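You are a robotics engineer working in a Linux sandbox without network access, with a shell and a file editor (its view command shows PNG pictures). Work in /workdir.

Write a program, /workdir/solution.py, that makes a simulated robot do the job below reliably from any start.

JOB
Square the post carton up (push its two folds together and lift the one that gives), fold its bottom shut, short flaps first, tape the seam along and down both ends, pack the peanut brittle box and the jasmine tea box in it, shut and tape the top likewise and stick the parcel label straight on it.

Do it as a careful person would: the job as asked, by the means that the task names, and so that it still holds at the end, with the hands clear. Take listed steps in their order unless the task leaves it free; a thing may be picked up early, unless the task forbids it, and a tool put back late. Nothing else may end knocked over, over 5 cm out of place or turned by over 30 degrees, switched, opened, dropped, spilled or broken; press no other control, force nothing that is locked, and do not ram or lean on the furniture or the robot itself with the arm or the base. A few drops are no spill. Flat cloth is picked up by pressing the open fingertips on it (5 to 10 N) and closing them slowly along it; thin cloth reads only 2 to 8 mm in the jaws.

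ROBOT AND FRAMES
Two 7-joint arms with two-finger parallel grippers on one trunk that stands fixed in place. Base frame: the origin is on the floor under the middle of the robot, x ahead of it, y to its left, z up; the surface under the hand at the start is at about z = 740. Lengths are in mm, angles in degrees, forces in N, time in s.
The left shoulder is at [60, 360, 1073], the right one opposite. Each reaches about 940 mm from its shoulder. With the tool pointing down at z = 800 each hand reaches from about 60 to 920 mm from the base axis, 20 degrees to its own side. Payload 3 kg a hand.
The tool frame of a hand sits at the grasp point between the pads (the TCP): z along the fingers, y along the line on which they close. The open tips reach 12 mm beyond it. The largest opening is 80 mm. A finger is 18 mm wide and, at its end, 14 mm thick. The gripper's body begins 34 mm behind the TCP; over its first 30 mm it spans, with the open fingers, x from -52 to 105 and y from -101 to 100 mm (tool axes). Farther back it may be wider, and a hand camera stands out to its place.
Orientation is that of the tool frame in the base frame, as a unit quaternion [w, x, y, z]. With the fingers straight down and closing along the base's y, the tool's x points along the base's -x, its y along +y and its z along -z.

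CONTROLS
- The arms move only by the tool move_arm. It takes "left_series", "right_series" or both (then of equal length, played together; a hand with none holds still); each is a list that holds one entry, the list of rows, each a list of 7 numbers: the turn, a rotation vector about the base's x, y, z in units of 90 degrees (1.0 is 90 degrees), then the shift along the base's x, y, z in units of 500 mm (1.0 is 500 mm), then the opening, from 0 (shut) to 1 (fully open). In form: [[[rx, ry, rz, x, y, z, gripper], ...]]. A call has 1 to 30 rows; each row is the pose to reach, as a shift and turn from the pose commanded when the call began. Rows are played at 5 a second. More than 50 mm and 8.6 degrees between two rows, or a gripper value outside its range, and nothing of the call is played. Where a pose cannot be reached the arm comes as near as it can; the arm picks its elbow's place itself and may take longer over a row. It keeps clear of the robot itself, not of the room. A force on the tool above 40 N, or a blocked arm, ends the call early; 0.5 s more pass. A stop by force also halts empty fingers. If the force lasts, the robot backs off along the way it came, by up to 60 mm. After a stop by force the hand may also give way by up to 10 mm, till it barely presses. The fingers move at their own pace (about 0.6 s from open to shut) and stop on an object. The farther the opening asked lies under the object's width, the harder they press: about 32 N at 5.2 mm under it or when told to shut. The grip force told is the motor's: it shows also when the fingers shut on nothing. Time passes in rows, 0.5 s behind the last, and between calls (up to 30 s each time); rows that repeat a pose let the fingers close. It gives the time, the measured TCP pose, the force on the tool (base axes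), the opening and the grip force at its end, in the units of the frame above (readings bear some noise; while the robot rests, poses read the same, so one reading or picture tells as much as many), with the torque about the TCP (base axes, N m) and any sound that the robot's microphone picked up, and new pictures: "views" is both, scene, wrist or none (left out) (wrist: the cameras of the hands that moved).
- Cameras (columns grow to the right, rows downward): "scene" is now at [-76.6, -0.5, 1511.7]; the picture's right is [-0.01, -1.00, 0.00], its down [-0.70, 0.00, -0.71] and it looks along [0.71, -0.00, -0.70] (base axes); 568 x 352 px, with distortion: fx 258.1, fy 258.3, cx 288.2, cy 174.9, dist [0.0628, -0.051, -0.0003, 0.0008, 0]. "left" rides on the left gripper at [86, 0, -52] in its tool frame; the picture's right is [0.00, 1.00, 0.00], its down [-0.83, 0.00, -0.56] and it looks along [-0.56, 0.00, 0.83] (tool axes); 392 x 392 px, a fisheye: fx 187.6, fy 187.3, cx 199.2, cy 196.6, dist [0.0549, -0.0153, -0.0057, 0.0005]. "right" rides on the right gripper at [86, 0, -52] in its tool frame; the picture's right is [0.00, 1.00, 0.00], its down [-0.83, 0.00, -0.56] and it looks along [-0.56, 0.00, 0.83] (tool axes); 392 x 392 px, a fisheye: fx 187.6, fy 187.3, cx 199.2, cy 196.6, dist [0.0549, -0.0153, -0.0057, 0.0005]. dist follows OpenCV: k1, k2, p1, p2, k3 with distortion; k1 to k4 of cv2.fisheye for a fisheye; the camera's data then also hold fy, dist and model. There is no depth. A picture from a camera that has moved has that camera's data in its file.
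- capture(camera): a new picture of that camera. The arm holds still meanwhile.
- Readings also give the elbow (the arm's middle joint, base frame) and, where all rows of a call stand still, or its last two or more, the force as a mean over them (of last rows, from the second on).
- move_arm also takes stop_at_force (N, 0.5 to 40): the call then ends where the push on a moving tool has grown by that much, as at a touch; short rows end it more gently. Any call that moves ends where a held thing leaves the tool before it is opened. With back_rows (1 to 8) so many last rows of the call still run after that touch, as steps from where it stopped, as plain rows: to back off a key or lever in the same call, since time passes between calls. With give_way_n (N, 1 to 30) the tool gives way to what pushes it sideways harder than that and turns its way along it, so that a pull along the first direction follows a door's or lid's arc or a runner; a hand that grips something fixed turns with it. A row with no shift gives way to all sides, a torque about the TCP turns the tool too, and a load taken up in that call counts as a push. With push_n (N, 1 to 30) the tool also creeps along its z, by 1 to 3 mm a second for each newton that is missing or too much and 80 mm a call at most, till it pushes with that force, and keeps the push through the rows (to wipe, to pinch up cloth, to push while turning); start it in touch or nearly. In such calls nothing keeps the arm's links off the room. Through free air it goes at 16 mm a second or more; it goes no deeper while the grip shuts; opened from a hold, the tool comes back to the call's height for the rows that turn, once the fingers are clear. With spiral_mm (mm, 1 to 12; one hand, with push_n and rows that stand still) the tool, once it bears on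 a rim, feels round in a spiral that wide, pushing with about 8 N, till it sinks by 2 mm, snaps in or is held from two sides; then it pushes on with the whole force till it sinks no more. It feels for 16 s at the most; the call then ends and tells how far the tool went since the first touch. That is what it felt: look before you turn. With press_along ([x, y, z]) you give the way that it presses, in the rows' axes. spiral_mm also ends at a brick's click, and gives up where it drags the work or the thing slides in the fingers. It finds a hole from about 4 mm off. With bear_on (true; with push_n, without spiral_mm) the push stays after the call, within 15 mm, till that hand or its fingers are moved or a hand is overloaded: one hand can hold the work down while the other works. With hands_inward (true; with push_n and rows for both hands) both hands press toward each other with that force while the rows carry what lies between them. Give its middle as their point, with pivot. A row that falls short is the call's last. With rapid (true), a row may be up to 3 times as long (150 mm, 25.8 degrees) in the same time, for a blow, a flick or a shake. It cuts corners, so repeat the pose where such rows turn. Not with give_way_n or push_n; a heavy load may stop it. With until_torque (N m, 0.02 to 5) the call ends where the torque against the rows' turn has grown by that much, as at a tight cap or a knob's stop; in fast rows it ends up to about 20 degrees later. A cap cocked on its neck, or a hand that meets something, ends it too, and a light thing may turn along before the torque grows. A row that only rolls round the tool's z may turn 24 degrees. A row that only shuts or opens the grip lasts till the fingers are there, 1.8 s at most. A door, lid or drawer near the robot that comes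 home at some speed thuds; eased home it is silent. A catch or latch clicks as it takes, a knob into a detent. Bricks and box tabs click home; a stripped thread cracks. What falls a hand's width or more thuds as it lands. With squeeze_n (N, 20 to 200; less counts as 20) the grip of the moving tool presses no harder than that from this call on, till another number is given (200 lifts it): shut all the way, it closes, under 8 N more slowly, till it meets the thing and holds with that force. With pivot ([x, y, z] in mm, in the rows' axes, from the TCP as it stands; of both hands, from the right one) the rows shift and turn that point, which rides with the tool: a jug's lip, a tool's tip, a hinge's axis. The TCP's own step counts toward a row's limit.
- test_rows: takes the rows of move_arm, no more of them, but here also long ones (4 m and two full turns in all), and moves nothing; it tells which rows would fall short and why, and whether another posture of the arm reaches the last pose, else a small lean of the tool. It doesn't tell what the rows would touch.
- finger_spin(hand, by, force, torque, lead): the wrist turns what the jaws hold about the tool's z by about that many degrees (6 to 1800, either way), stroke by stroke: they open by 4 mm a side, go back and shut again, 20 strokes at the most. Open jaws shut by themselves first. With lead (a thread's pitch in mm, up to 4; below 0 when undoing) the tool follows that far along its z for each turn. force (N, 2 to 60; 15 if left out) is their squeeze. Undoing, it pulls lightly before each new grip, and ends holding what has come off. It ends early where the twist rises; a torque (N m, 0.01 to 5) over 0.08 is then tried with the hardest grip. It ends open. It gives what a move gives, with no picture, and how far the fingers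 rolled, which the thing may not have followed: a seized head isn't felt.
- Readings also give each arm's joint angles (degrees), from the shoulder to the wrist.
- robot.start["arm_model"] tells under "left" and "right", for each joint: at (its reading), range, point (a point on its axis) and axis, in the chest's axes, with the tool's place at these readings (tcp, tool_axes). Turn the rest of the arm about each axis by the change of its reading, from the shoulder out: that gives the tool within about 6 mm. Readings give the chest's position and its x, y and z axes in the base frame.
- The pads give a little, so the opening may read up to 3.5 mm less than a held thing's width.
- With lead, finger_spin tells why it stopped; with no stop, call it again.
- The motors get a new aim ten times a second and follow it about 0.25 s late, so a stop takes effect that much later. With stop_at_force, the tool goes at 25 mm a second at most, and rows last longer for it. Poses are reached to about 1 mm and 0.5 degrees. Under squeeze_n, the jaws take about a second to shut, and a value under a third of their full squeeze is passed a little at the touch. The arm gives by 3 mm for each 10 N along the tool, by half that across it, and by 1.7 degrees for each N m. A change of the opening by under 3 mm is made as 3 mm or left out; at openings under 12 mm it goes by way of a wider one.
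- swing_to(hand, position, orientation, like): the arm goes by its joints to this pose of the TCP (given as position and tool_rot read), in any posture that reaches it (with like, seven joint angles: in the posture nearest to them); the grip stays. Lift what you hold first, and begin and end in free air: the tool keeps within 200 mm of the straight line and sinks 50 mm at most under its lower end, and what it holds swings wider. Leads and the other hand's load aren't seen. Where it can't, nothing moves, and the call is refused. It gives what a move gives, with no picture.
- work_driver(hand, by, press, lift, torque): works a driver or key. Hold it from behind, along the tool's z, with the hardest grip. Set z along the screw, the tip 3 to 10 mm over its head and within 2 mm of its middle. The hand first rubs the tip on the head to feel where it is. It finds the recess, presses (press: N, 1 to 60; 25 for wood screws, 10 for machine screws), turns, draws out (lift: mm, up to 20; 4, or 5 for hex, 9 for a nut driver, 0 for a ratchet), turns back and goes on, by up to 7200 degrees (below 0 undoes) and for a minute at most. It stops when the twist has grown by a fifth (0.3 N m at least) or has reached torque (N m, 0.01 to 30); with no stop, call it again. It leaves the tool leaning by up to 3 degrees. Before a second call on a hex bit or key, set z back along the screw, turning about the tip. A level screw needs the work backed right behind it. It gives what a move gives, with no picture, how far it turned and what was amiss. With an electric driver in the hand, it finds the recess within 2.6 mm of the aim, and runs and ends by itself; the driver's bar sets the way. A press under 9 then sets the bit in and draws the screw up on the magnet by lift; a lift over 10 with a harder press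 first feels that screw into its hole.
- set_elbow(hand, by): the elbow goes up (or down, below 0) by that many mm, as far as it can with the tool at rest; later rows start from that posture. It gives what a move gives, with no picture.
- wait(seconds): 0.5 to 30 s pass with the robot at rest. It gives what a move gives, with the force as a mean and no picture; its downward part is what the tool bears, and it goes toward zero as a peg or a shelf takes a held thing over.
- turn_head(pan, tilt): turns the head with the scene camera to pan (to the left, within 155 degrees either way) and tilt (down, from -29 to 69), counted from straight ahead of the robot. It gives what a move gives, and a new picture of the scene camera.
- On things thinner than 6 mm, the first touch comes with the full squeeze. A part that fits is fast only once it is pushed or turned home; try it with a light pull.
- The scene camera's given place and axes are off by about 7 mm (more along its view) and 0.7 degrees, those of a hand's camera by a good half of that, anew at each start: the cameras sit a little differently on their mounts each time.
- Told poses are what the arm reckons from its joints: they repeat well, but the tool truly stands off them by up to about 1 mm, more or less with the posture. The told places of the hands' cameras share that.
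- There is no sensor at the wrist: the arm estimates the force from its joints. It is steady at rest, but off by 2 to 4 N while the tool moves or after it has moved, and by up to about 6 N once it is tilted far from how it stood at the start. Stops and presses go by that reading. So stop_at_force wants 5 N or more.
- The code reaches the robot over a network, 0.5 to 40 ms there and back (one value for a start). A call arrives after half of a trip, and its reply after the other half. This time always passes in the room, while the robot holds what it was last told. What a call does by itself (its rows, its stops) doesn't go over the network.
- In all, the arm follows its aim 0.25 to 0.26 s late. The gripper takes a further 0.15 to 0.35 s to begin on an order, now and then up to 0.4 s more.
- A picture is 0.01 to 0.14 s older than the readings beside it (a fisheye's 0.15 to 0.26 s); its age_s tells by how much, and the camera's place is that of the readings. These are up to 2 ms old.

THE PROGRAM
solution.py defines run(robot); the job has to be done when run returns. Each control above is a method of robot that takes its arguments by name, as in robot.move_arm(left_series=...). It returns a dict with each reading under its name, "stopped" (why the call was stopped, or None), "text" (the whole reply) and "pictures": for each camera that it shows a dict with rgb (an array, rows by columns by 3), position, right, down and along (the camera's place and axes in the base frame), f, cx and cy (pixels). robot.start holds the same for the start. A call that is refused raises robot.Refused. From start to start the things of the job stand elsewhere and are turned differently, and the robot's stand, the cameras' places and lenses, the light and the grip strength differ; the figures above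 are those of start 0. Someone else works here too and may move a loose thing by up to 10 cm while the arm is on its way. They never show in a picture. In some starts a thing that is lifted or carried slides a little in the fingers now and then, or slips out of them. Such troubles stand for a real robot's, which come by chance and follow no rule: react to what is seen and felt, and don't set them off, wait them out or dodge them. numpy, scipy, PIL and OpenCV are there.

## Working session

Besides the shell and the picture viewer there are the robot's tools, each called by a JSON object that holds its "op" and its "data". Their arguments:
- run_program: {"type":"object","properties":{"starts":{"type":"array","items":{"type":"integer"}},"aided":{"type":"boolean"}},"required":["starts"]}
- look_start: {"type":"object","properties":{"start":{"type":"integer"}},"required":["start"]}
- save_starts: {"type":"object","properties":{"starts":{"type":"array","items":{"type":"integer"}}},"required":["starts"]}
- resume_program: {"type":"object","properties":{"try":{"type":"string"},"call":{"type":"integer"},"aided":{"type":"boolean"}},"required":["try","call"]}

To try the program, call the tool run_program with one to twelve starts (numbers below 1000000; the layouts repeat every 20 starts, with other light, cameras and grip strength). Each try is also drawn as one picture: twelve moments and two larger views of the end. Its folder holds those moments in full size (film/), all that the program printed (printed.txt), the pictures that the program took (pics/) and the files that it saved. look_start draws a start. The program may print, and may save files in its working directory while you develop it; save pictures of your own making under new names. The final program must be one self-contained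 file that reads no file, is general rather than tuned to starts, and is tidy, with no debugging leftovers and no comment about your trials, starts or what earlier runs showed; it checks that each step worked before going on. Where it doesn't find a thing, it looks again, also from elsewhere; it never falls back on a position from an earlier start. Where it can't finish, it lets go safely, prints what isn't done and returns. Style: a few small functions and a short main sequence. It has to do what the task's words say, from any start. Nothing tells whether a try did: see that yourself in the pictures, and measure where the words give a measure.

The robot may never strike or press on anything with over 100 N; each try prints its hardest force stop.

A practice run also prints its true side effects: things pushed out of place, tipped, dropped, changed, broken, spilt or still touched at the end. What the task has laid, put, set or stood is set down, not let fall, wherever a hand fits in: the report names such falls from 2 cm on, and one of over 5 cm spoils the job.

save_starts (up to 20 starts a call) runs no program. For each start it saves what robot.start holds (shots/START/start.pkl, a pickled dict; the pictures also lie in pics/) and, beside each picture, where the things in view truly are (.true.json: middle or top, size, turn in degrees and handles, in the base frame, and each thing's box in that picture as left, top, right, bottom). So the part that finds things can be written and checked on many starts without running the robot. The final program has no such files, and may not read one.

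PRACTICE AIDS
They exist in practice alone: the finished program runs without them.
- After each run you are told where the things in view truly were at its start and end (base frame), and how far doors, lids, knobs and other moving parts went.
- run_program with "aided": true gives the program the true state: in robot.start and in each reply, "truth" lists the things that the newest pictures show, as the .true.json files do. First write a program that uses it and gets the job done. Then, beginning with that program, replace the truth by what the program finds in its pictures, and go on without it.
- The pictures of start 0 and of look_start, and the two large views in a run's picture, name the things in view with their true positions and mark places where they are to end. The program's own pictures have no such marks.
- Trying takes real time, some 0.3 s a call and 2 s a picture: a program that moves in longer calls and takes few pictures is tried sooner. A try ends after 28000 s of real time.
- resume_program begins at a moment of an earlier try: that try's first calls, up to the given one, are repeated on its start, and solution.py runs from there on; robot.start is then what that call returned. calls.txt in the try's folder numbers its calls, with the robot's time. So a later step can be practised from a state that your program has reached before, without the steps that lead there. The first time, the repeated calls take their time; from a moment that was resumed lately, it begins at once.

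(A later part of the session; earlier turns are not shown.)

```bash
cd /workdir/src; cat a_base.py
```

```text
"""Squares up a post carton, shuts and tapes its bottom, packs it, shuts and tapes its top, and labels it.

Lengths are in mm and angles in degrees. A pose is (position, rotation matrix, opening in mm) of a hand.
"""
import re
from collections import namedtuple
from functools import partial
from itertools import product

import cv2
import numpy as np
from numpy.linalg import norm
from scipy.ndimage import map_coordinates
from scipy.optimize import least_squares
from scipy.spatial.transform import Rotation

HANDS = ("left", "right")
X, Y, Z = np.eye(3)
TABLE = 740.0
BOARD = 3.5                         # thickness of the card
LENGTH, WIDTH, DEPTH = 220.0, 150.0, 101.0
FLAP = 75.0
END, SIDE = 111.5, 76.75            # from the carton's middle to the hinges of its short and long flaps
SHORT_DROP = 4.0                    # the short flaps hinge that much nearer to the middle of the walls
FLAPS = ("left", "right", "near", "far")
BOTTOM_UP = TABLE + FLAP + DEPTH + 1    # heights of the upper hinges
UPRIGHT = TABLE + BOARD / 2 + DEPTH
TIP = 12.0                          # the fingertips reach that far beyond the TCP


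class Failed(Exception):
    """A step did not work."""


# ---------------------------------------------------------------- geometry

def vec(*values):
    return np.array(values, float)


def unit(v):
    return np.asarray(v, float) / norm(v)


def sin(angle):
    return np.sin(np.radians(angle))


def cos(angle):
    return np.cos(np.radians(angle))


def turn(axis, angle):
    return Rotation.from_rotvec(unit(axis) * np.radians(angle)).as_matrix()


def heading(yaw):
    """The level directions along and to the left of a yaw."""
    return vec(cos(yaw), sin(yaw), 0), vec(-sin(yaw), cos(yaw), 0)


def bearing(v):
    return np.degrees(np.arctan2(v[1], v[0]))


def tool(z, y):
    """The tool's rotation with the fingers along z, closing along y."""
    z = unit(z)
    y = unit(y - z * np.dot(y, z))
    return np.column_stack([np.cross(y, z), y, z])


def put(spot, rotation, point, opening=None):
    """The pose that puts a spot of the hand (tool frame) at a point."""
    return point - rotation @ vec(*spot), rotation, opening


def shifted(pose, shift):
    return (pose[0] + shift, *pose[1:])


def opened(pose, opening):
    return pose[0], pose[1], opening


# ---------------------------------------------------------------- the arms

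DOWN = tool(-Z, Y)
CLEAR = 1090.0                      # at this height a hand is clear of everything on the table
LENS = 86, 0, -52
SHOULDER = {"left": vec(60, 360, 1073), "right": vec(60, -360, 1073)}
PARKED = {"left": (vec(380, 330, 1120), DOWN, None), "right": (vec(380, -560, 1120), DOWN, None)}
POSTURE = {                         # joint angles that keep each task away from the joints' ends
    "left parked": [0, -43, 0, 150, 0, 73, 0], "right parked": [-30, -32, 0, 142, 0, 69, -30],
    "pinch": [80, 45, -10, 105, -115, 70, 68], "fold": [19, 42, 16, 96, 108, 61, -144],
    "hold seam": [89, 44, -39, 85, -21, 37, 78], "hold side": [43, 44, 0, 81, 59, 35, -91],
    "above": [-15, 0, 15, 118, 22, 66, 78], "pinch side": [75, 25, -10, 121, -106, 74, -30],
    "left clamp": [16, 25, 16, 119, 113, 66, -150], "right clamp": [-8, 22, -21, 124, 70, 111, -151],
    "left spread": [52, 33, -11, 89, 42, 43, -73], "right spread": [35, 4, -38, 127, 40, 57, -117],
    "stick label": [48, 36, 3, 100, -61, 32, 11], "pinch label": [45, 25, -5, 115, -100, 45, 45],
    "pack": [65, 15, -35, 112, 45, 50, 100], "rim": [50, 33, -5, 75, -10, 60, 55],
}


def as_row(pose, origin):
    """A pose in the units of move_arm."""
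    turned = Rotation.from_matrix(pose[1] @ origin[1].T).as_rotvec()
    return np.r_[turned / (np.pi / 2), (pose[0] - origin[0]) / 500, pose[2] / 80].tolist()


class Arms:
    """Plays waypoints on the robot and keeps track of what was commanded."""

    def __init__(self, robot):
        self.robot, self.state = robot, robot.start
        self.pose = {hand: (*self.measured(hand), min(80.0, self.width(hand))) for hand in HANDS}
        self.taken = {}             # for a hand that holds something, the pose and posture in which it took it
        self.unplayed = {}          # the rest of a move that was stopped

    def measured(self, hand):
        w, x, y, z = self.state[hand + "_tool_rot"]
        return vec(*self.state[hand + "_position"]), Rotation.from_quat([x, y, z, w]).as_matrix()

    def width(self, hand):
        return self.state[hand + "_grip_width"]

    def rows(self, waypoints, step, swivel):
        """Even rows through the waypoints; the hands pass theirs together."""
        now = {hand: self.pose[hand] for hand in waypoints}
        rows = {hand: [] for hand in waypoints}
        for k in range(max(map(len, waypoints.values()))):
            legs = {}
            for hand, poses in waypoints.items():
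                p, r, opening = poses[min(k, len(poses) - 1)]
                legs[hand] = p - now[hand][0], Rotation.from_matrix(r @ now[hand][1].T).as_rotvec(), opening
            count = max(max(norm(d) / step, np.degrees(norm(v)) / swivel) for d, v, _ in legs.values())
            for hand, (d, v, opening) in legs.items():
                p, r, before = now[hand]
                opening = before if opening is None else opening
                for t in np.linspace(0, 1, max(1, int(np.ceil(count))) + 1)[1:]:
                    now[hand] = p + d * t, Rotation.from_rotvec(v * t).as_matrix() @ r, opening
                    rows[hand].append(now[hand])
        return rows

    def move(self, step=40.0, swivel=7.5, hold=0, left=None, right=None, **options):
        """Moves through a pose or a list of poses for each hand. Returns why it ended early, or None."""
        waypoints = {hand: poses if isinstance(poses, list) else [poses]
                     for hand, poses in zip(HANDS, (left, right)) if poses is not None}
        rows = {hand: r + r[-1:] * hold for hand, r in self.rows(waypoints, step, swivel).items()}
        for first in range(0, len(next(iter(rows.values()))), 30):
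            series = {}
            for hand in rows:
                part = rows[hand][first:first + 30]
                series[hand + "_series"] = [[as_row(pose, self.pose[hand]) for pose in part]]
                self.pose[hand] = part[-1]
            self.state = self.robot.move_arm(views="none", **series, **options)
            reason = self.state["stopped"] or self.shortfall()
            if reason or "push_n" in options:
                for hand in HANDS if reason else rows:
                    self.pose[hand] = (*self.measured(hand), self.pose[hand][2])
            if reason:
                row = re.search(r"in row (\d+)", reason)
                self.unplayed = {hand: rows[hand][first + (int(row[1]) - 1 if row else 0):] for hand in rows}
                return reason
        return None

    def shortfall(self):
        misses = re.findall(r"short by ([\d.]+) mm and ([\d.]+) degrees", self.state["text"])
        return "a pose is out of reach" if any(float(mm) > 6 or float(angle) > 4 for mm, angle in misses) else None

    def go(self, **arguments):
        """A move that has to reach its end."""
        reason = self.move(**arguments)
        if reason:
            raise Failed(reason)

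    def go_through(self, bearing_down=0, **arguments):
        """A move that goes on after a jolt. A jolt also ends the left hand's bearing down, so that is renewed."""
        for _ in range(3):
            reason = self.move(**arguments)
            if not reason:
                return
            if "limit" not in reason:
                break
            arguments.update(self.unplayed)
            if bearing_down:
                self.bear_down("left", bearing_down)
        raise Failed(reason)

    def rise(self, hand, height, **arguments):
        """Straight up to that height, unless the hand is higher."""
        if self.pose[hand][0][2] < height - 1:
            self.go(**{hand: shifted(self.pose[hand], Z * (height - self.pose[hand][0][2]))}, **arguments)

    def touch(self, hand, pose, force=6):
        """Creeps toward the pose until the hand touches. Returns how far short of the pose that was."""
        reason = self.move(step=3, stop_at_force=force, **{hand: pose})
        if not reason or "force" not in reason:
            raise Failed(reason or "the %s hand touched nothing" % hand)
        return norm(self.pose[hand][0] - pose[0])

    def bear_down(self, hand, force):
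        self.go(hold=8, push_n=force, press_along=[0, 0, -1], bear_on=True, **{hand: self.pose[hand]})

    def grip(self, hand, opening, squeeze=200):
        self.taken.pop(hand, None)
        self.move(hold=3, squeeze_n=squeeze, **{hand: opened(self.pose[hand], opening)})

    def holds(self, hand, force=2):
        return self.width(hand) > 1.5 and self.state[hand + "_gripper_force"] > force

    def take(self, hand, name, thinnest, thickest, openings=(0,)):
        """Grips a thing; one that could be crushed, by steps and no further than it takes to hold it."""
        grasp = self.pose[hand]
        for opening in openings:
            self.grip(hand, opening, 20 if opening else 200)
            if self.holds(hand, 5.5):
                break
        if not (self.holds(hand) and thinnest < self.width(hand) < thickest):
            self.grip(hand, grasp[2])
            raise Failed("the %s is not between the fingers" % name)
        self.taken[hand] = grasp, list(self.state[hand + "_joint angles"])

    def swing(self, hand, pose, like):
        """Goes to the pose by the joints, in the posture nearest to the angles given. Where there is no way, the hand
        goes by its parking place, and where the swing to that is too wide, it first goes part of it."""
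        if pose[2] is not None and pose[2] != self.pose[hand][2]:
            self.grip(hand, pose[2])
        for _ in range(8):
            if self.swung(hand, pose, like):
                return
            if not self.swung(hand, PARKED[hand], POSTURE[hand + " parked"]):
                self.edge_home(hand)
        raise Failed("the %s hand finds no way" % hand)

    def edge_home(self, hand):
        """Turns each joint part of the way to its parked angle, and keeps the hand high."""
        now = vec(*self.state[hand + "_joint angles"])
        for share in 1 / 2, 1 / 4, 1 / 8:
            angles = now + (POSTURE[hand + " parked"] - now) * share
            position, rotation = self.reached(hand, angles)
            position[2] = max(position[2], self.pose[hand][0][2], CLEAR)
            if self.swung(hand, (position, rotation), angles.tolist()):
                return

    def reached(self, hand, angles):
        """The hand's position and rotation at these joint angles."""
        model = self.robot.start["arm_model"][hand]
        position, rotation = vec(*model["tcp"]), np.transpose(model["tool_axes"])
        for point, axis, change in reversed([*zip(model["point"], model["axis"], angles - model["at"])]):
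            position, rotation = point + turn(axis, change) @ (position - point), turn(axis, change) @ rotation
        return position + self.state["chest position"], rotation

    def swung(self, hand, pose, like):
        x, y, z, w = map(float, Rotation.from_matrix(pose[1]).as_quat())
        try:
            self.state = self.robot.swing_to(hand=hand, position=pose[0].tolist(), orientation=[w, x, y, z], like=like)
        except self.robot.Refused:
            return False
        self.pose[hand] = (*self.measured(hand), self.pose[hand][2])
        if self.state["stopped"]:
            raise Failed(self.state["stopped"])
        return True

    def picture(self, camera):
        return self.robot.capture(camera=camera)["pictures"][camera]
```

```bash
cd /workdir/src; sed -n 1,400p d_steps.py
```

```text
# ---------------------------------------------------------------- squaring up

def slide(arms, start, goal):
    """Drags the flat carton under two fingertips. A place is (middle, yaw)."""
    def hands(place, height):
        ahead, left = heading(place[1])
        return {hand: (place[0] + spot + Z * (TABLE + height), tool(-Z, ahead), 0)
                for hand, spot in zip(HANDS, (left * 165 - ahead * nearer, -left * 130))}

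    nearer = np.clip(stretch("left", (start[0] + heading(start[1])[1] * 165 + Z * TABLE, DOWN)) - 755, 0, 90)
    arms.go(**hands(start, 130))
    arms.go(step=20, **hands(start, 32))
    arms.go(step=4, hold=2, **hands(start, 19))
    arms.go(step=8, swivel=2, hold=2, **hands(goal, 19))
    arms.go(step=20, **hands(goal, 120))


def raise_walls(arms, middle, yaw):
    """Pushes the folds together, lifts the right one and bends the walls past square so that they stay up."""
    ahead, left = heading(yaw)
    upright = tool(-Z, ahead)
    by_left = middle + left * 200 + Z * (TABLE + 14), upright, 0
    by_right = middle - left * 201 + Z * (TABLE + 15), upright, 0
    arms.go(left=shifted(by_left, Z * 90), right=shifted(by_right, Z * 90))
    arms.go(left=shifted(by_left, Z * 10), right=shifted(by_right, Z * 10), step=20)
    arms.go(left=by_left, right=by_right, step=4, hold=1)
    arms.touch("right", shifted(by_right, left * 40), 7)
    arms.go(left=shifted(by_left, -left * 12), right=shifted(arms.pose["right"], left * 12 + Z * 12), step=3, hold=2)

    def heel(angle):        # the left fold moves right as the walls rise, which makes room for the left hand
        return middle + left * (191 - min(80, WIDTH * (1 - cos(angle)))) + Z * (TABLE + BOARD)

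    def crest(angle):       # the right fold
        return heel(angle) - left * (LENGTH + WIDTH * cos(angle) + BOARD * sin(angle)) + Z * WIDTH * sin(angle)

    def stop(angle, press=0):           # beside the left fold
        lean = np.interp(angle, [42, 72], [0, 28])
        inward, up = lean / 3 * cos(angle) - BOARD * sin(angle) + press, lean / 3 * sin(angle) - 0.5
        return put((-9, 0, TIP), turn(ahead, -lean) @ upright, heel(angle) - left * inward + Z * up)

    def anchor(angle, press=0):         # on the foot of the left wall
        wall, outward = Z * sin(angle) - left * cos(angle), Z * cos(angle) + left * sin(angle)
        point = heel(angle) + wall * 12 + outward * (BOARD - press)
        return put((-9, 0, TIP), turn(ahead, -np.interp(angle, [40, 70], [0, 30])) @ upright, point)

    def lifter(angle, press=0):
        return put((9, 0, TIP), upright, crest(angle) + left * press - Z * 3)

    def fork(angle, press=0, away=0):   # the open fingers stand astride the right fold
        away += max(0, 14 * (np.tan(np.radians(max(0, angle - 90))) - np.tan(np.radians(12))))
        point = crest(angle) + left * (70 / cos(12) - away) + Z * (BOARD - press)
        return put((0, 35, TIP), tool(left * sin(12) - Z * cos(12), left), point, 70)

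    def squeeze(angle):
        return np.interp(angle, [8, 20, 40], [12, 3, 2])

    def weight(angle):
        return np.interp(angle, [16, 30, 60, 72, 100, 115], [0, -2, -2, 4, 4, 0])

    angles = [6, 8, 10, 13, 16, 20, 25, 30, 35, 40, 45, 50, 55, 58]
    arms.go(left=[stop(a, squeeze(a)) for a in angles], right=[lifter(a, squeeze(a)) for a in angles], step=7, hold=1)
    angles = np.linspace(52, 16, 8)
    arms.go(left=[stop(a) for a in angles], right=[lifter(a) for a in angles])
    arms.go(left=[shifted(stop(16), left * 2 + Z * 12), anchor(14, -3), anchor(14, 1)], step=6, hold=1)
    off, on = lifter(16, -12), fork(11, 0, 14)
    arms.go(right=[off, shifted(off, Z * 90), shifted(on, Z * 90), shifted(on, Z * 30)])
    arms.go(right=[on, fork(11)], step=6)
    angles = np.r_[np.linspace(15, 55, 11), np.linspace(59, 73, 5)]
    arms.go(left=[anchor(a, 1.5) for a in angles], right=[fork(a, weight(a)) for a in angles], step=6, hold=1)
    angles = np.linspace(76, 93, 6)
    arms.go_through(left=[shifted(anchor(73, 1.5), left * 85 * (cos(73) - cos(a))) for a in angles],
                    right=[fork(a, weight(a)) for a in angles], step=5, hold=1)
    p, r, _ = arms.pose["left"]
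    arms.go(left=[(p + left * 10 + Z * 40, r, 0), (p + left * 30 + Z * 130, upright, 0),
                  (p + left * 150 + Z * 250, upright, 0)], step=30)
    for _ in range(2):
        arms.go(right=[fork(a, weight(a)) for a in np.linspace(96, 133, 10)], step=7, hold=10)
        arms.go(right=[fork(a, np.interp(a, [100, 130], [-2, 0])) for a in np.linspace(130, 92, 8)], hold=1)
    easing = [fork(a, np.interp(a, [84, 90], [-8, -4])) for a in np.linspace(90, 75, 6)]
    arms.go(right=easing + [fork(75, -60, 10)], hold=1, step=10)


def square_up(arms, eyes):
    place = squaring_place(eyes)
    for _ in range(4):
        middle, yaw, skew = eyes.lying()
        if skew > 65:
            return
        if norm(middle - place[0]) > 12 or abs(yaw - place[1]) > 3:
            slide(arms, (middle, yaw), place)
            eyes.flat = vec(*place[0][:2], place[1], skew)
        else:
            raise_walls(arms, middle, yaw)
            eyes.flat = vec(*middle[:2], yaw, 86)
        park(arms, "left")
    raise Failed("the carton's walls do not stand")


def pinch_flap(arms, pinch, hover, like):
    arms.swing("left", shifted(pinch, hover), like)
    arms.go(left=[shifted(pinch, -pinch[1][:, 2] * 45), pinch], step=15)
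    arms.take("left", "flap", 1.5, 7)


def set_carton_down(arms, pose):
    arms.go(left=shifted(pose, Z * 12), step=20)
    arms.touch("left", shifted(pose, -Z * 12), 5)
    arms.grip("left", 32)
    park(arms, "left")


def stand_up(arms, eyes, goal):
    """Takes the lying carton by its upper flap and stands it bottom up at the goal (middle, yaw)."""
    middle, yaw, skew = eyes.lying()
    ahead, left = heading(yaw)
    edge = middle - left * WIDTH / 2 * cos(skew) - ahead * (DEPTH / 2 + FLAP) + Z * (TABLE + 5.5 + WIDTH * sin(skew))
    hold = tool(turn(Z, -15) @ ahead, Z)
    point = edge + ahead * 10
    park(arms, "right")
    pinch_flap(arms, (point, hold, 40), -hold[:, 2] * 60 + Y * 60 + Z * 80, POSTURE["pinch"])
    along, across = heading(goal[1])
    quarter = goal[1] + 90 - yaw
    rim = goal[0] + across * SIDE + along * WIDTH / 2 * cos(skew) + Z * (TABLE + 2 * FLAP + DEPTH - 10)

    def tipped(point, angle, swung):
        return point, turn(Z, swung) @ turn(left, angle) @ hold, 0

    arms.go(left=[tipped(point + Z * 40, 0, 0), tipped(point + Z * 150 + left * 30, 25, 0),
                  tipped(point + Z * 210 + left * 60, 60, 20), tipped(rim + Z * 90, 90, quarter)])
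    set_carton_down(arms, tipped(rim, 90, quarter))
    eyes.standing(Carton(*goal, BOTTOM_UP, 85))


def recentre(arms, eyes, goal):
    """Carries the carton by its upright left flap to the goal, unless it stands there."""
    def by_flap(box, opening):
        return box.at(0, SIDE, FLAP - 10), tool(box.along * sin(15) - Z * cos(15), box.across), opening

    box = eyes.standing()
    if norm(box.middle - goal[0]) < 10 and abs(box.yaw - goal[1]) < 4:
        return box
    park(arms, "right")
    pinch_flap(arms, by_flap(box, 50), Z * 70, POSTURE["rim"])
    placed_box = box._replace(middle=goal[0], yaw=goal[1])
    arms.go(left=shifted(by_flap(box, 0), Z * 12), step=6)
    set_carton_down(arms, by_flap(placed_box, 0))
    return eyes.standing(placed_box.folded(left=0))


# ---------------------------------------------------------------- folding an end shut

HOLDING = 22                        # N with which the left hand holds the carton while it is taped


def crease_short(arms, box, end):
    """Rolls a short flap (end 1: far, -1: near) over under a fingertip on its edge."""
    rotation = leaning(box.along, 20)

    def on_edge(angle, lift=0):
        point = box.at(end * (END - FLAP * sin(angle)), 10, FLAP * cos(angle) + 1.5 * sin(angle) - SHORT_DROP + lift)
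        return put((-9, -end * 47, TIP), rotation, point, 80)

    arms.go(right=on_edge(0, 50))
    arms.go(right=on_edge(0, 9), step=20)
    felt = arms.touch("right", on_edge(0, -10)) - 12
    arms.go(right=[on_edge(a, felt * cos(a)) for a in np.linspace(0, 93, 16)], hold=2)
    arms.go(right=[on_edge(a, felt * cos(a)) for a in np.linspace(93, 40, 6)] + [on_edge(37, 60)], hold=1)


def overbend_short(arms, box, end):
    """Presses a creased short flap into the carton, so that it springs back less."""
    rotation = tool(-Z * cos(10) - box.along * end * sin(10), box.along)

    def on_face(angle, lift=0):
        radius, spot = (43, 54) if angle < 80 else (29, 40)
        point = box.at(end * (END - radius * sin(angle) + 1.75 * cos(angle)), 0,
                       radius * cos(angle) + 1.75 * sin(angle) - SHORT_DROP + lift)
        return put((0, -end * spot, TIP), rotation, point, 80)

    arms.go(right=on_face(48, 100))
    arms.go(right=on_face(48, 6), step=20)
    arms.go(right=[on_face(a) for a in np.linspace(48, 126, 14)], hold=5)
    arms.go(right=[on_face(a) for a in np.linspace(126, 60, 10)], hold=1)
    arms.go(right=on_face(60, 110))


def fold_left_flap(arms, box):
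    """The long flaps jam on raised short ones, so the right hand keeps those down until the left flap traps them."""
    def on_shorts(lift):
        return put((-9, 0, TIP), leaning(box.along, 20), box.at(0, 4, lift - SHORT_DROP), 80)

    def on_edge(angle, lift=0, away=0):
        point = box.at(-92, SIDE - FLAP * sin(angle) + away, FLAP * cos(angle) + 1.75 * sin(angle) + lift)
        return put((9, 47, TIP - 10), from_side(box.along, 1, np.interp(angle, [45, 85], [0, 25])), point, 80)

    start = box.flaps[0]
    arms.swing("left", on_edge(start, 70, 90), POSTURE["fold"])
    arms.go(right=on_shorts(130))
    arms.go(right=on_shorts(42), step=15)
    arms.go(right=on_shorts(1), step=5, hold=2)
    arms.go(left=[on_edge(start, 30), on_edge(start, 10)], step=20)
    felt = arms.touch("left", on_edge(start, -10)) - 12.5
    arms.go(left=[on_edge(a, np.interp(a, [15, 35], [felt, 0])) for a in np.arange(start, 44, 3)], hold=2)
    arms.go(right=[on_shorts(30), on_shorts(160)], step=12)
    arms.go(left=[on_edge(a) for a in np.linspace(45, 91, 12)], hold=2)
    arms.go(left=[on_edge(a) for a in np.linspace(90, 30, 9)] + [on_edge(30, 40, 40), on_edge(30, 120, 160)])


def fold_right_flap(arms, box):
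    def on_edge(angle, lift=0):
        point = box.at(0, FLAP * sin(angle) - SIDE, FLAP * cos(angle) + 1.75 * sin(angle) + lift)
        return put((np.interp(angle, [60, 90], [0, -3]), 0, TIP), leaning(box.along, 20), point, 80)

    start = box.flaps[1]
    arms.go(right=on_edge(start, 50))
    arms.go(right=on_edge(start, 12), step=15)
    felt = arms.touch("right", on_edge(start, -8)) - 11
    angles = np.arange(start, 91, 4)
    arms.go(right=[on_edge(a, np.interp(a, [15, 35, 80, 90], [felt, -1, 0, 2])) for a in angles], hold=2)
    arms.go(right=[on_edge(a) for a in np.linspace(90, 30, 9)] + [on_edge(30, 80)])


def hold_seam(arms, box):
    """The left hand presses both long flaps shut at the near end."""
    def astride(lift, opening):
        rotation = tool(box.along * sin(50) - Z * cos(50), box.across)
        return put((9, 0, TIP), rotation, box.at(-65, 0, 1.75 + lift), opening)

    arms.swing("left", shifted(astride(130, 76), -box.along * 60), POSTURE["hold seam"])
    arms.go(left=astride(80, 76))
    arms.go(left=astride(55, 76), step=15)
    arms.go(left=[astride(*a) for a in ((40, 70), (30, 56), (20, 46), (10, 40), (2, 40), (-5, 40))], step=4, hold=2)
    arms.bear_down("left", HOLDING)
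    if arms.pose["left"][0][2] > astride(5, 40)[0][2]:
        raise Failed("the flaps do not lie flat")


def shut(arms, eyes, goal):
    """Folds the flaps that still stand, the short ones first, and leaves the left hand holding them down."""
    def stands(flap):
        return eyes.box.flaps[FLAPS.index(flap)] < 22

    def check(flap, **angles):
        eyes.standing(eyes.box.folded(**angles))
        if stands(flap):
            raise Failed("the %s flap still stands" % flap)

    eyes.standing()
    if stands("left"):
        for flap, end in ("near", -1), ("far", 1):
            if stands(flap):
                crease_short(arms, eyes.box, end)
                check(flap, **{flap: 47})
        for flap, end in ("near", -1), ("far", 1):
            overbend_short(arms, eyes.box, end)
            check(flap, **{flap: 66})
        fold_left_flap(arms, recentre(arms, eyes, goal))
        check("left", left=44, near=85, far=85)
    if stands("right"):
        fold_right_flap(arms, eyes.box)
        check("right", left=40, right=45)
    hold_seam(arms, eyes.box)
    return eyes.standing(eyes.box.folded(left=90, right=90, near=90, far=90))


# ---------------------------------------------------------------- handling the gun

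HANDLE_END = vec(-141, -17, 29)
OPEN_SPOT = vec(600, -640, 0)       # on the free part of the table, to the right of the work


def take_gun(arms, eyes):
    gun = eyes.thing(GUN)
    arms.go(right=shifted(gun_grasp(gun), Z * 50))
    arms.go(right=gun_grasp(gun), step=5, stop_at_force=12)
    arms.take("right", GUN, 18, 26)
    eyes.gun_home = eyes.gun_home or gun
    return gun


def gun_place(eyes, at_work):
    """Where the gun was found; during the work farther right, if it would be in the carton's way there."""
    home = eyes.gun_home or eyes.things[GUN]
    return home._replace(middle=home.middle - Y * 170) if at_work and home.middle[1] > -500 else home


def lay_gun_down(arms, eyes, place):
    set_down(arms, "right", gun_grasp(place))
    eyes.things[GUN] = place


def leeway(eyes, pose):
    """The least of the right arm's margins at a pose: of its reach, of its wrist's turn, and of hand and wrist to the
    things round them. The leaflet leans back, and the carton's flaps stand up like a roof."""
    wrist, box = pose[0] + tool(pose[1][:, 2], SHOULDER["right"] - pose[0]) @ (0, 88, -210), eyes.box
    margins = [703 - norm(wrist - SHOULDER["right"]), 155 - abs(overhand("right", pose)[6] + 45)]
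    foot, yaw = vec(np.polyval(eyes.leaflet, -270), -270, 0), -bearing((1, eyes.leaflet[0]))
    others = [Thing(foot + X * (back + 75), yaw, (150, 460, 50 + 2 * back)) for back in range(0, 126, 25)]
    if box:
        x, y, z = (wrist - box.at(0, 0, 0)) @ turn(Z, box.yaw)
        margins.append(norm(np.maximum(0, (abs(x) - END, abs(y) - SIDE, z - np.clip(SIDE - abs(y), 0, 46)))) - 60)
        others.append(Thing(box.middle, box.yaw, (2 * END, 2 * SIDE, box.hinge - TABLE)))
    return min(*margins, room(pose, others + eyes.obstacles(GUN)))


def come_down(arms, pose):
    above = within_reach("right", at_height(pose, CLEAR))
    arms.swing("right", above, overhand("right", above))
    arms.go(right=pose, step=5, stop_at_force=12)


def drag_routes(eyes, roll, rotation):
    """Ways to drag the gun by the top of its roll, as points with a turn of the hand at each, the best first. One on
    its edge is tipped over by its rim. One that lies goes out into the open, and is turned ahead on the way."""
    on_edge = abs(rotation[2, 2]) < 0.4
    top = roll + Z * (50 if on_edge else 25)
    aside, goal = top - (eyes.box.across if eyes.box else Y) * max(0, top[1] - OPEN_SPOT[1] - 150), OPEN_SPOT + Z * top
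    for way in sorted((rotation[:, 2], -rotation[:, 2]), key=(top - goal).dot):
        end = top + way * 90
        if on_edge and end[0] > np.polyval(eyes.front, end[1]) + 40:
            yield (top + way * 20, 0), (end, 0)
    for swivel in np.clip(-bearing(rotation[:, 0]), -70, 70), 0:
        yield (top, 0), (aside, 0), ((aside + goal) / 2, swivel / 2), (goal, swivel)


def drag_gun(arms, eyes, position, rotation):
    """Drags the gun under the fingertips. The hand leans no more than it has to."""
    def margin(poses):
        return min(10, room(poses[0], parts) + 10, leeway(eyes, poses[0]), *(leeway(eyes, p) + 10 for p in poses[1:]))

    spine = [*((x, -17, 29) for x in range(-150, -49, 20)), *product((110, 145), [-50], (10, 48))]
    parts = [Thing(point * (1, 1, 0), 0, (30, 30, point[2] + 15 - TABLE)) for point in position + spine @ rotation.T]
    ways = product(drag_routes(eyes, position + rotation @ HUB, rotation), (-10, 15, 30, 45), range(0, 360, 15))
    opening = 40 if abs(rotation[2, 2]) > 0.9 else 0
    press, *poses = max(([put((0, 0, TIP), leaning(heading(yaw + swivel)[0], lean), point, opening)
                          for point, swivel in route] for route, lean, yaw in ways), key=margin)
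    note("drag", press[0], poses[-1][0], press[1][:, 2] * 100, bearing(press[1][:, 1]), bearing(poses[-1][1][:, 1]), margin([press] + poses))
    if leeway(eyes, press) < -15:
        raise Failed("the gun lies where the hand cannot get at it")
    come_down(arms, shifted(press, Z * 30))
    arms.touch("right", shifted(press, -Z * 25))
    arms.bear_down("right", 12)
    for pose in poses:
        arms.move(right=at_height(pose, arms.pose["right"][0][2]), step=12, swivel=5, push_n=12, press_along=[0, 0, -1])
    arms.go(right=within_reach("right", at_height(arms.pose["right"], CLEAR)))


def relay_gun(arms, eyes, grasp, side):
    """Lifts the gun by the end of its handle, so that it swings head down in the jaws, and lays it down hub up."""
    def laying(height, angle):
        position = end + ahead * 290 * cos(angle) + Z * (height - end[2]) * cos(angle)
        return position, turn(left, -45 * cos(angle)) @ tool(-Z, left * side), 0

    come_down(arms, grasp)
    arms.take("right", GUN, 18, 26)
    gun = Thing(OPEN_SPOT, -40, KINDS[GUN].size)
    (ahead, left), end = heading(gun.yaw), gun.middle + turn(Z, gun.yaw) @ HANDLE_END + Z * TABLE
    arms.go(right=within_reach("right", at_height(opened(grasp, 0), 1290)), step=15)
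    high = at_height(laying(0, 90), 1290)
    arms.swing("right", high, overhand("right", high))
    arms.go(right=[within_reach("right", laying(1200, 0)), laying(1070, 0)], step=20, swivel=4)
    arms.touch("right", laying(930, 0))
    height = arms.pose["right"][0][2]
    note("nose", height)
    arms.move(right=[laying(height, angle) for angle in range(10, 91, 5)], step=10, hold=2)
    arms.grip("right", 50)
    eyes.things[GUN] = gun


def ready_gun(arms, eyes):
    """The gun, lying flat with room for the hand. One that has fallen is first made to lie so."""
    for _ in range(6):
        if eyes.gun_in_place():
            return eyes.things[GUN]
        position, rotation = eyes.gun_anywhere()
        gun = Thing(position * (1, 1, 0), bearing(rotation[:, 0]), KINDS[GUN].size)
        flat = rotation[2, 2] > 0.97 and position[2] < TABLE + 12
        if flat and abs(gun.yaw) < 70 and leeway(eyes, gun_grasp(gun)) > 5:
            eyes.things[GUN] = gun
            return gun
        grasps = {side: (position + rotation @ HANDLE_END, tool(-Z, rotation[:, 1] * side), 50) for side in (1, -1)}
        side = max(grasps, key=lambda side: leeway(eyes, grasps[side]))
        note("ease", [leeway(eyes, g) for g in grasps.values()], rotation[2, 1])
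        if abs(rotation[2, 1]) < 0.42 and leeway(eyes, grasps[side]) > 8:
            relay_gun(arms, eyes, grasps[side], side)
        else:
            drag_gun(arms, eyes, position, rotation)
    raise Failed("the gun does not come to lie flat")


def move_gun(arms, eyes, at_work):
    """Lays the gun in its place, unless it lies there."""
    def misplaced():
        gun, place = ready_gun(arms, eyes), gun_place(eyes, at_work)
        return norm(gun.middle - place.middle) > 20 or abs(gun.yaw - place.yaw) > 10

    if misplaced():
        gun, place = take_gun(arms, eyes), gun_place(eyes, at_work)
        arms.rise("right", 810, step=6)
        arms.go(right=[opened(at_height(gun_grasp(place._replace(yaw=yaw)), 810), 0)
```

```bash
cd /workdir/src; sed -n 400,760p d_steps.py; cat e_main.py
```

```text
        arms.go(right=[opened(at_height(gun_grasp(place._replace(yaw=yaw)), 810), 0)
                       for yaw in ((gun.yaw + place.yaw) / 2, place.yaw)], step=20, swivel=5)
        lay_gun_down(arms, eyes, place)
        if misplaced():
            raise Failed("the gun does not lie in its place")


# ---------------------------------------------------------------- taping

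def gun_pose(box, sag, x, z, slope):
    """The right hand's pose with the roller's axis at that place and the gun pointing at that slope."""
    head = -box.along * cos(slope) + Z * sin(slope)
    gun = np.column_stack([head, np.cross(-box.across, head), -box.across])
    return box.at(x, 0, z) + gun @ (GRIP - ROLLER), gun @ turn(Y, -sag) @ DOWN, 0


def tilting(box, gun, lowest):
    """The poses that turn a lying gun head down beside the carton, with its nose low over the table."""
    (start, flat, _), (end, steep, _) = gun_grasp(gun), shifted(gun_pose(box, 0, 20, 0, -100), -box.across * 170)
    whole, poses = Rotation.from_matrix(steep @ flat.T).as_rotvec(), []
    for t in np.linspace(0, 1, 12):
        rotation = Rotation.from_rotvec(whole * t).as_matrix() @ flat
        height = TABLE + np.interp(t, [0.45, 0.8], [lowest, 30]) - (rotation @ NOSE)[2]
        poses.append(within_reach("right", at_height((start + (end - start) * t ** 2, rotation, 0), height)))
    return poses


def bring_gun(arms, eyes, box):
    """Holds the gun head down behind the far wall. Returns the angle by which it has sagged in the jaws on the way.
    Weak jaws cannot hold it level, so the table bears its nose until it is steep."""
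    gun = take_gun(arms, eyes)
    lying = eyes.handle_distance()
    if arms.pose["left"][0][2] > box.hinge + 60:
        raise Failed("the left hand had to leave the seam for a look")
    arms.go(right=tilting(box, gun, 1), step=30, swivel=6)
    note("gun")
    arms.go(right=[shifted(gun_pose(box, 0, 60, 50, -100), -box.across * 140), gun_pose(box, 0, 138, 50, -100)],
            step=30)
    arms.go(right=gun_pose(box, 0, 138, -54, -100), step=10, hold=1, stop_at_force=15)
    sag = bearing((LENS[0], lying - eyes.handle_distance()))
    note("sag", lying, sag)
    if abs(sag) > 9:
        raise Failed("the gun has slid in the fingers")
    return sag


def hold_side(arms, box):
    """The left hand leaves the seam to the gun and bears on the flap beside it."""
    def beside(lift):
        return put((9, 0, TIP), from_side(box.along, 1, 45), box.at(10, 60, 1.75 + lift), 80)

    held = arms.pose["left"]
    arms.go(left=[shifted(held, Z * 20 - box.along * 20), shifted(held, Z * 90 - box.along * 60 + box.across * 140)],
            step=20)
    arms.swing("left", shifted(beside(70), box.across * 90), POSTURE["hold side"])
    arms.go(left=beside(10), step=20)
    arms.go(left=beside(-5), step=2, hold=1)
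    arms.bear_down("left", HOLDING)


def tape(arms, eyes, box):
    """Up the far wall, along the seam, down the near wall, and cut. The gun gives sideways, the more the weaker the
    jaws are, so the roller's path lies inside the carton's outline. It goes wide round the near corner, where it would
    jam, and feels for the near wall. The gun points straight at that wall, or the push would twist it in the jaws."""
    def roll(path, step, hold=1):
        arms.go_through(HOLDING, right=[gun_at(*point) for point in path], step=step, swivel=2, hold=hold)

    gun_at = partial(gun_pose, box, bring_gun(arms, eyes, box))
    deepest = np.interp(arms.state["right_gripper_force"], [22, 36], [102, 112])
    upward = (134, -54, -100), (119, -54, -100), (113, -45, -103), (107, -28, -110), (103, -6, -110), (102, 6, -110)
    roll([(max(x, deepest), z, slope) for x, z, slope in upward] + [(97, 10.5, -110), (70, 9, -118)], step=4)
    hold_side(arms, box)
    roll([(0, 6, -130), (-95, 5, -137), (-110, 8, -139), (-124, 12, -148), (-135, 4, -165)], step=5, hold=0)
    arms.move(right=gun_at(-138, -9, -178), step=5, swivel=2, hold=1)       # as far as the robot's body lets it
    wall = -105 - arms.touch("right", gun_at(-105, -9, -178))
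    note("wall", wall)
    roll([(wall + 5, -9, -178), (wall + 9, -56, -168)], step=3)
    roll([(wall + 5, -57, -138), (wall + 3, -57, -127)], step=40)
    roll([(wall - 30, -58, -127)], step=4, hold=0)
    place = gun_place(eyes, True)
    arms.go(right=[shifted(gun_at(-150, -45, -115), -box.across * 140), *tilting(box, place, 15)[::-1]],
            step=30, swivel=6)
    note("gun")
    lay_gun_down(arms, eyes, place)
    arms.go(left=shifted(arms.pose["left"], Z * 60 + box.across * 40), step=20)
    park(arms, "left")


def seal(arms, eyes, goal):
    move_gun(arms, eyes, at_work=True)
    if not eyes.taped():
        tape(arms, eyes, shut(arms, eyes, goal))
        if not eyes.taped():
            raise Failed("the tape has not taken")


# ---------------------------------------------------------------- turning over

def both(poses):
    """Turns a list of poses of both hands into a list for each hand."""
    return {hand: [pose[hand] for pose in poses] for hand in HANDS}


def roll_onto_end(arms, eyes, goal):
    """Clamps the long walls between the hands and rolls the carton onto its far end."""
    def hands(point, yaw, roll=0, gap=-7.0):
        along, across = heading(yaw)
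        return {hand: put((0, 0, TIP), turn(across, roll) @ from_side(along, side, 0),
                          point + across * side * (WIDTH / 2 + BOARD + gap), 44) for hand, side in zip(HANDS, (1, -1))}

    def rolled(roll):
        level = (start + (end - start) * roll / 90) * vec(1, 1, 0)
        point = level + Z * (TABLE + 183.5 * sin(roll) + 152 * cos(roll) + 18)
        return hands(point, box.yaw + (goal[1] - box.yaw) * roll / 90, roll)

    box, along = eyes.standing(), heading(goal[1])[0]
    start, end = box.at(-70, 0, -25), goal[0] + along * 57 + Z * (TABLE + 183.5)
    for hand, pose in hands(start + Z * 150, box.yaw, gap=50).items():
        arms.swing(hand, pose, POSTURE[hand + " clamp"])
    arms.go(step=25, **hands(start, box.yaw, gap=14))
    arms.go(step=3, hold=1, **hands(start, box.yaw))
    arms.go(step=12, swivel=4, **both([rolled(a) for a in range(0, 91, 10)]))
    arms.go(step=3, hold=1, **hands(end, goal[1], 90))
    arms.go(step=4, **hands(end, goal[1], 90, 14))
    arms.go(**both([hands(end + Z * 20, goal[1], 90, 40), hands(end + Z * 170, goal[1], 90, 70)]))
    park(arms, *HANDS)
    eyes.ended = vec(*(goal[0] + along * 31)[:2], goal[1])
    eyes.on_end()


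def tip_upright(arms, eyes, goal):
    """Takes the carton from its end by the left flap and stands it on its bottom."""
    def tipped(angle, clear):
        level = (point + (rim - point) * angle / 90) * vec(1, 1, 0)
        rotation = turn(Z, (goal[1] - yaw) * angle / 90) @ turn(across, angle) @ hold
        return level + Z * (TABLE + 168 * sin(angle) + 113.5 * cos(angle) + clear), rotation, 0

    middle, yaw, flap = eyes.on_end()
    along, across = heading(yaw)
    hold = tool(along, -across)
    point = middle - along * (DEPTH / 2 + FLAP - 10) + across * (SIDE - 65 * sin(flap)) + Z * (TABLE + 113.5)
    rim = goal[0] + heading(goal[1])[1] * SIDE
    park(arms, "right")
    pinch_flap(arms, (point, hold, 40), Z * 120 - along * 50, POSTURE["pinch side"])
    arms.go(left=[tipped(a, 30) for a in range(0, 91, 15)], step=25, swivel=6)
    set_carton_down(arms, tipped(90, 0))
    eyes.standing(Carton(*goal, UPRIGHT))


# ---------------------------------------------------------------- packing

def on_long_flaps(box, angles, radius, face, pitch, lift=0, away=0):
    """Both hands on the inner (face 1) or outer (-1) faces of the long flaps, which are folded in by these angles."""
    poses = {}
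    for hand, side, angle in zip(HANDS, (1, -1), angles):
        overhang = 17 * np.tan(np.radians(max(0, 90 - pitch + angle))) if face > 0 else 0
        gap = face * (BOARD / 2 + overhang + away)
        y, z = SIDE - radius * sin(angle) - gap * cos(angle), radius * cos(angle) - gap * sin(angle)
        poses[hand] = put((9 * face, 0, TIP), from_side(box.along, side, pitch), box.at(0, side * y, z + lift), 80)
    return poses


def spread_flaps(arms, eyes):
    """Bends the long flaps outward, so that a hand fits into the carton."""
    box = eyes.standing()
    start = vec(*box.flaps[:2])
    for hand, pose in on_long_flaps(box, (-30, -30), 58, 1, 62, lift=150).items():
        arms.swing(hand, pose, POSTURE[hand + " spread"])
    arms.go(step=20, **both([on_long_flaps(box, start, 58, 1, 62, lift, 8) for lift in (60, 0)]))
    arms.go(step=6, hold=4, **both([on_long_flaps(box, angles, 58, 1, 62) for angles in np.linspace(start, -64, 12)]))
    arms.go(step=10, **both([on_long_flaps(box, (a, a), 58, 1, 62) for a in (-55, -45, -35, -25)]))
    arms.go(**on_long_flaps(box, (-25, -25), 58, 1, 62, 120))
    park(arms, "left")
    if max(eyes.standing(box.folded(left=-30, right=-30)).flaps[:2]) > -18:
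        raise Failed("the flaps do not stay spread")


def raise_flaps(arms, eyes):
    """Pushes the spread flaps back upright."""
    box = eyes.standing()
    start = vec(*box.flaps[:2])
    for hand, pose in on_long_flaps(box, start, 62, -1, 35, 130, 40).items():
        arms.swing(hand, pose, POSTURE[hand + " clamp"])
    arms.go(step=20, **on_long_flaps(box, start, 62, -1, 35, 0, 20))
    arms.go(step=6, hold=4, **both([on_long_flaps(box, angles, 62, -1, 35) for angles in np.linspace(start, 3.5, 8)]))
    arms.go(**both([on_long_flaps(box, (0, 0), 62, -1, 35, 0, 40), on_long_flaps(box, (0, 0), 62, -1, 35, 160, 80)]))
    park(arms, *HANDS)
    if min(eyes.standing(box.folded(left=-9, right=-9)).flaps[:2]) < -20:
        raise Failed("the flaps do not stay up")


PACKING_YAW = -4                    # turned so, the carton suits the left wrist
INSET, ASIDE, LEAN = 1, -3, 20      # a grasp with which the hand and its camera just fit into the carton


def grasps(goods, depths=(INSET,), tilts=(0,), asides=(ASIDE,), leans=(LEAN,)):
    """Grasps across a box, each from both sides; the one that is easier to reach comes first."""
    for depth, tilt, aside, lean in product(depths, tilts, asides, leans):
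        pair = [(goods.middle + lengthwise * aside + Z * (TABLE + goods.size[2] - depth),
                 turn(lengthwise, tilt) @ leaning(closing, lean), goods.size[1] + 20)
                for lengthwise, closing in (heading(goods.yaw), heading(goods.yaw + 180))]
        yield from sorted(pair, key=partial(stretch, "left"))


def ease(others, grasp):
    """The room and the reach that a grasp leaves, as far as they matter."""
    return min(room(grasp, others), 755 - stretch("left", grasp), 20)


def handiest(goods, others):
    return max(grasps(goods), key=partial(ease, others))


def carton_block(middle, yaw):
    return Thing(middle, yaw, (228, 234, 176))


def take_goods(arms, name, grasp):
    width = KINDS[name].size[1]
    arms.swing("left", at_height(grasp, 990), overhand("left", grasp))
    arms.go(left=shifted(grasp, Z * 35), step=25)
    arms.go(left=grasp, step=5, stop_at_force=10)
    arms.take("left", name, width - 8, width + 2, (width - 4, width - 7))
    note("goods", name)


def free_place(eyes, goods, grasp, others):
    """The nearest place where a box will be easy to take, and the grasp as it will be there."""
    options = product(grid(np.arange(380, 760, 15), np.arange(40, 340, 15), 0).reshape(-1, 3), (0, -45, 45, -90, 90))
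    for middle, angle in sorted(options, key=lambda option: norm(option[0] - goods.middle) + abs(option[1])):
        moved = Thing(middle, goods.yaw + angle, goods.size)
        release = middle + turn(Z, angle) @ (grasp[0] - goods.middle), turn(Z, angle) @ grasp[1], grasp[2]
        if (middle[0] > np.polyval(eyes.front, middle[1]) + 65
                and min(other.gap(moved.outline()) for other in others) > 40
                and ease(others, release) > 10 and ease(others, handiest(moved, others)) >= 20):
            return moved, release
    raise Failed("there is no free place for a box")


def make_room(arms, eyes, name, carton, coming=()):
    """Moves a box to where the hand fits round it, now and when the coming blocks stand too. Returns the grasp there.
    A grasp by its top edges alone keeps the hand above its neighbours."""
    others = eyes.obstacles(name) + [carton]
    later = [*others, *coming]
    for _ in range(3):
        goods = eyes.thing(name)
        if ease(later, handiest(goods, later)) > 10:
            return handiest(goods, later)
        asides = vec(0, -0.15, 0.15, -0.3, 0.3, -0.42, 0.42) * goods.size[0]
        grasp = max(grasps(goods, (3, -5), (0, -6, 6), asides, (0, 15, 30)), key=lambda g: min(12, ease(others, g)))
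        moved, release = free_place(eyes, goods, grasp, later)
        note("drag", name[:3], moved.middle - goods.middle, moved.yaw - goods.yaw, grasp[0] - goods.middle, grasp[1][2, 1:], ease(others, grasp))
        take_goods(arms, name, grasp)
        arms.go(left=[opened(shifted(pose, Z * 110), None) for pose in (grasp, release)], step=20, swivel=5)
        set_down(arms, "left", release)
        eyes.things[name] = moved
    raise Failed("there is no room for the hand round the " + name)


def clear_space(arms, eyes):
    """Chooses where the bottom and the top will be shut, and frees the boxes while the carton is still flat."""
    if not eyes.places:
        eyes.places.update(bottom=working_place(eyes, 150), top=working_place(eyes, 178))
    note("work", eyes.places)
    flat = Thing(vec(*eyes.flat[:2], 0), eyes.flat[2], (252, 374, 10))
    for name in PEANUT, TEA:
        make_room(arms, eyes, name, flat, [carton_block(*eyes.places["top"])])
    park(arms, "left")


def pack(arms, eyes, name, floor):
    """Sets a box into the carton, that high above the table."""
    box, (_, width, height) = eyes.standing(), KINDS[name].size
    if eyes.on_carton(name, floor) is None:
        park(arms, "right")
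        take_goods(arms, name, make_room(arms, eyes, name, carton_block(box.middle, box.yaw)))
        arms.rise("left", 1010, step=25)
        place = box.middle + box.across * ASIDE + Z * (TABLE + floor + height - INSET), leaning(-box.along, LEAN), None
        beside = shifted(at_height(place, 1010), box.across * 190)
        arms.swing("left", beside, POSTURE["pack"])
        arms.go(left=at_height(place, 975), step=25)
        note("goods", name)
        if all(arms.touch("left", shifted(place, -Z * 12), 6) > 27 for _ in range(3)):      # a jolt stops it only once
            raise Failed("the %s catches on something" % name)
        arms.grip("left", width + 14)
        arms.go(left=[at_height(place, 975), beside], step=20)
        arms.swing("left", PARKED["left"], POSTURE["left parked"])
        if eyes.on_carton(name, floor) is None:
            raise Failed("the %s does not lie in the carton" % name)
    del eyes.things[name]


# ---------------------------------------------------------------- labelling

def take_label(arms, eyes):
    """Pinches the end that overhangs the feeder and peels the label off."""
    label = eyes.thing(LABEL)
    ahead = heading(label.yaw)[0]
    pinch = put((0, 0, TIP), pitched(ahead), label.middle - ahead * 39 + Z * (TABLE + label.size[2] + 8), 44)
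    arms.swing("left", shifted(pinch, Z * 110 - ahead * 50), POSTURE["pinch label"])
    arms.go(left=shifted(pinch, -ahead * 35), step=20)
    arms.go(left=pinch, step=6, hold=1)
    arms.grip("left", 0)
    note("pinched")
    arms.go(left=opened(shifted(pinch, Z * 70 - ahead * 18), 0), step=4)
    arms.rise("left", 1000, step=15)
    note("up")
    bed = label.middle + grid(range(-25, 26, 5), range(-25, 26, 5), TABLE + label.size[2])
    if coloured(colours_at(eyes.picture("left"), bed), "white").mean() > 0.4:
        raise Failed("the label is still on its feeder")
    park(arms, "left")


def lay_label(arms, box):
    """Sets the label's free end on the parcel, lays the rest down after it and draws the finger out from under it."""
    def laid(angle, lift=0):
        return box.at(39 - 84 * cos(angle), 28, 21.25 + 84 * sin(angle) + lift), pitched(box.along), 0

    arms.swing("left", laid(56, 50), POSTURE["stick label"])
    arms.go(left=laid(56), step=8, hold=1)
    note("first")
    arms.go(left=[laid(a) for a in np.linspace(52, 0, 14)], hold=2)
    arms.go(left=opened(shifted(laid(0), (box.along + Z) * 4.5), 12), hold=2)
    arms.go(left=shifted(arms.pose["left"], -box.along * 40), step=2, hold=1)
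    arms.rise("left", 980)
    note("up")


def check_label(eyes):
    place = eyes.on_carton(LABEL, eyes.standing().hinge + BOARD / 2 - TABLE - KINDS[LABEL].size[2])
    note("label", place)
    if place is None or abs(place[2]) > 8:
        raise Failed("the label is not straight on the parcel")


def stick_label(arms, eyes):
    if arms.pose["left"][2] == 0:       # the fingers are still shut on it
        box = eyes.standing()
        park(arms, "right")
        lay_label(arms, box)
        park(arms, "left")
    check_label(eyes)


def press_label(arms, eyes):
    """Presses the label down spot by spot; rubbing would drag the parcel. A dab may end early, by force."""
    def dab(x, opening):
        rotation = tool(box.along * sin(35) - Z * cos(35), box.across)
        return [put((9, 0, TIP), rotation, box.at(x, 28, lift), opening) for lift in (6, -1, -1, -1, 6)]

    box = eyes.standing()
    park(arms, "right")
    arms.swing("left", shifted(dab(0, 6)[0], Z * 100), POSTURE["hold seam"])
    for opening, xs in (6, range(50, -51, -10)), (44, range(-50, 51, 10)):
        arms.go(left=dab(xs[0], opening)[0], step=15, hold=3)
        for x in xs:
            arms.move(left=dab(x, opening), step=12)
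    arms.rise("left", 980)
    note("done")
    park(arms, "left")
    check_label(eyes)
# ---------------------------------------------------------------- the job

def persist(arms, step, tries=7):
    """Whether a step worked. Each step begins with a look at how things stand, so it can be tried again."""
    for attempt in range(tries + 1):
        try:
            if attempt:
                back_off(arms)
            if attempt < tries:
                step()
                return True
        except (Failed, arms.robot.Refused, cv2.error) as trouble:
            print("Backing off:", trouble)
    return False


def job(arms, eyes):
    """The steps, in their order."""
    places = eyes.places
    return [
        ("look round", lambda: (eyes.calibrate(), eyes.survey())),
        ("move the gun out of the way", lambda: move_gun(arms, eyes, at_work=True)),
        ("make room for the work", lambda: clear_space(arms, eyes)),
        ("square the carton up", lambda: square_up(arms, eyes)),
        ("stand it bottom up", lambda: stand_up(arms, eyes, places["bottom"])),
        ("shut and tape the bottom", lambda: seal(arms, eyes, places["bottom"])),
        ("roll the carton onto its end", lambda: roll_onto_end(arms, eyes, places["top"])),
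        ("stand it upright", lambda: tip_upright(arms, eyes, (places["top"][0], PACKING_YAW))),
        ("spread its flaps", lambda: spread_flaps(arms, eyes)),
        ("pack the " + PEANUT, lambda: pack(arms, eyes, PEANUT, BOARD)),
        ("pack the " + TEA, lambda: pack(arms, eyes, TEA, BOARD + KINDS[PEANUT].size[2])),
        ("raise the flaps", lambda: raise_flaps(arms, eyes)),
        ("turn the carton for taping", lambda: recentre(arms, eyes, places["top"])),
        ("shut and tape the top", lambda: seal(arms, eyes, places["top"])),
        ("put the gun back", lambda: move_gun(arms, eyes, at_work=False)),
        ("take the label", lambda: take_label(arms, eyes)),
        ("stick it on", lambda: stick_label(arms, eyes)),
        ("press it down", lambda: press_label(arms, eyes)),
        ("clear the hands", lambda: park(arms, *HANDS)),
    ]


def run(robot):
    arms = Arms(robot)
    steps = job(arms, Eyes(arms))
    while steps and persist(arms, steps[0][1]):
        del steps[0]
    if steps:
        print("Not done:", "; ".join(name for name, _ in steps))
```

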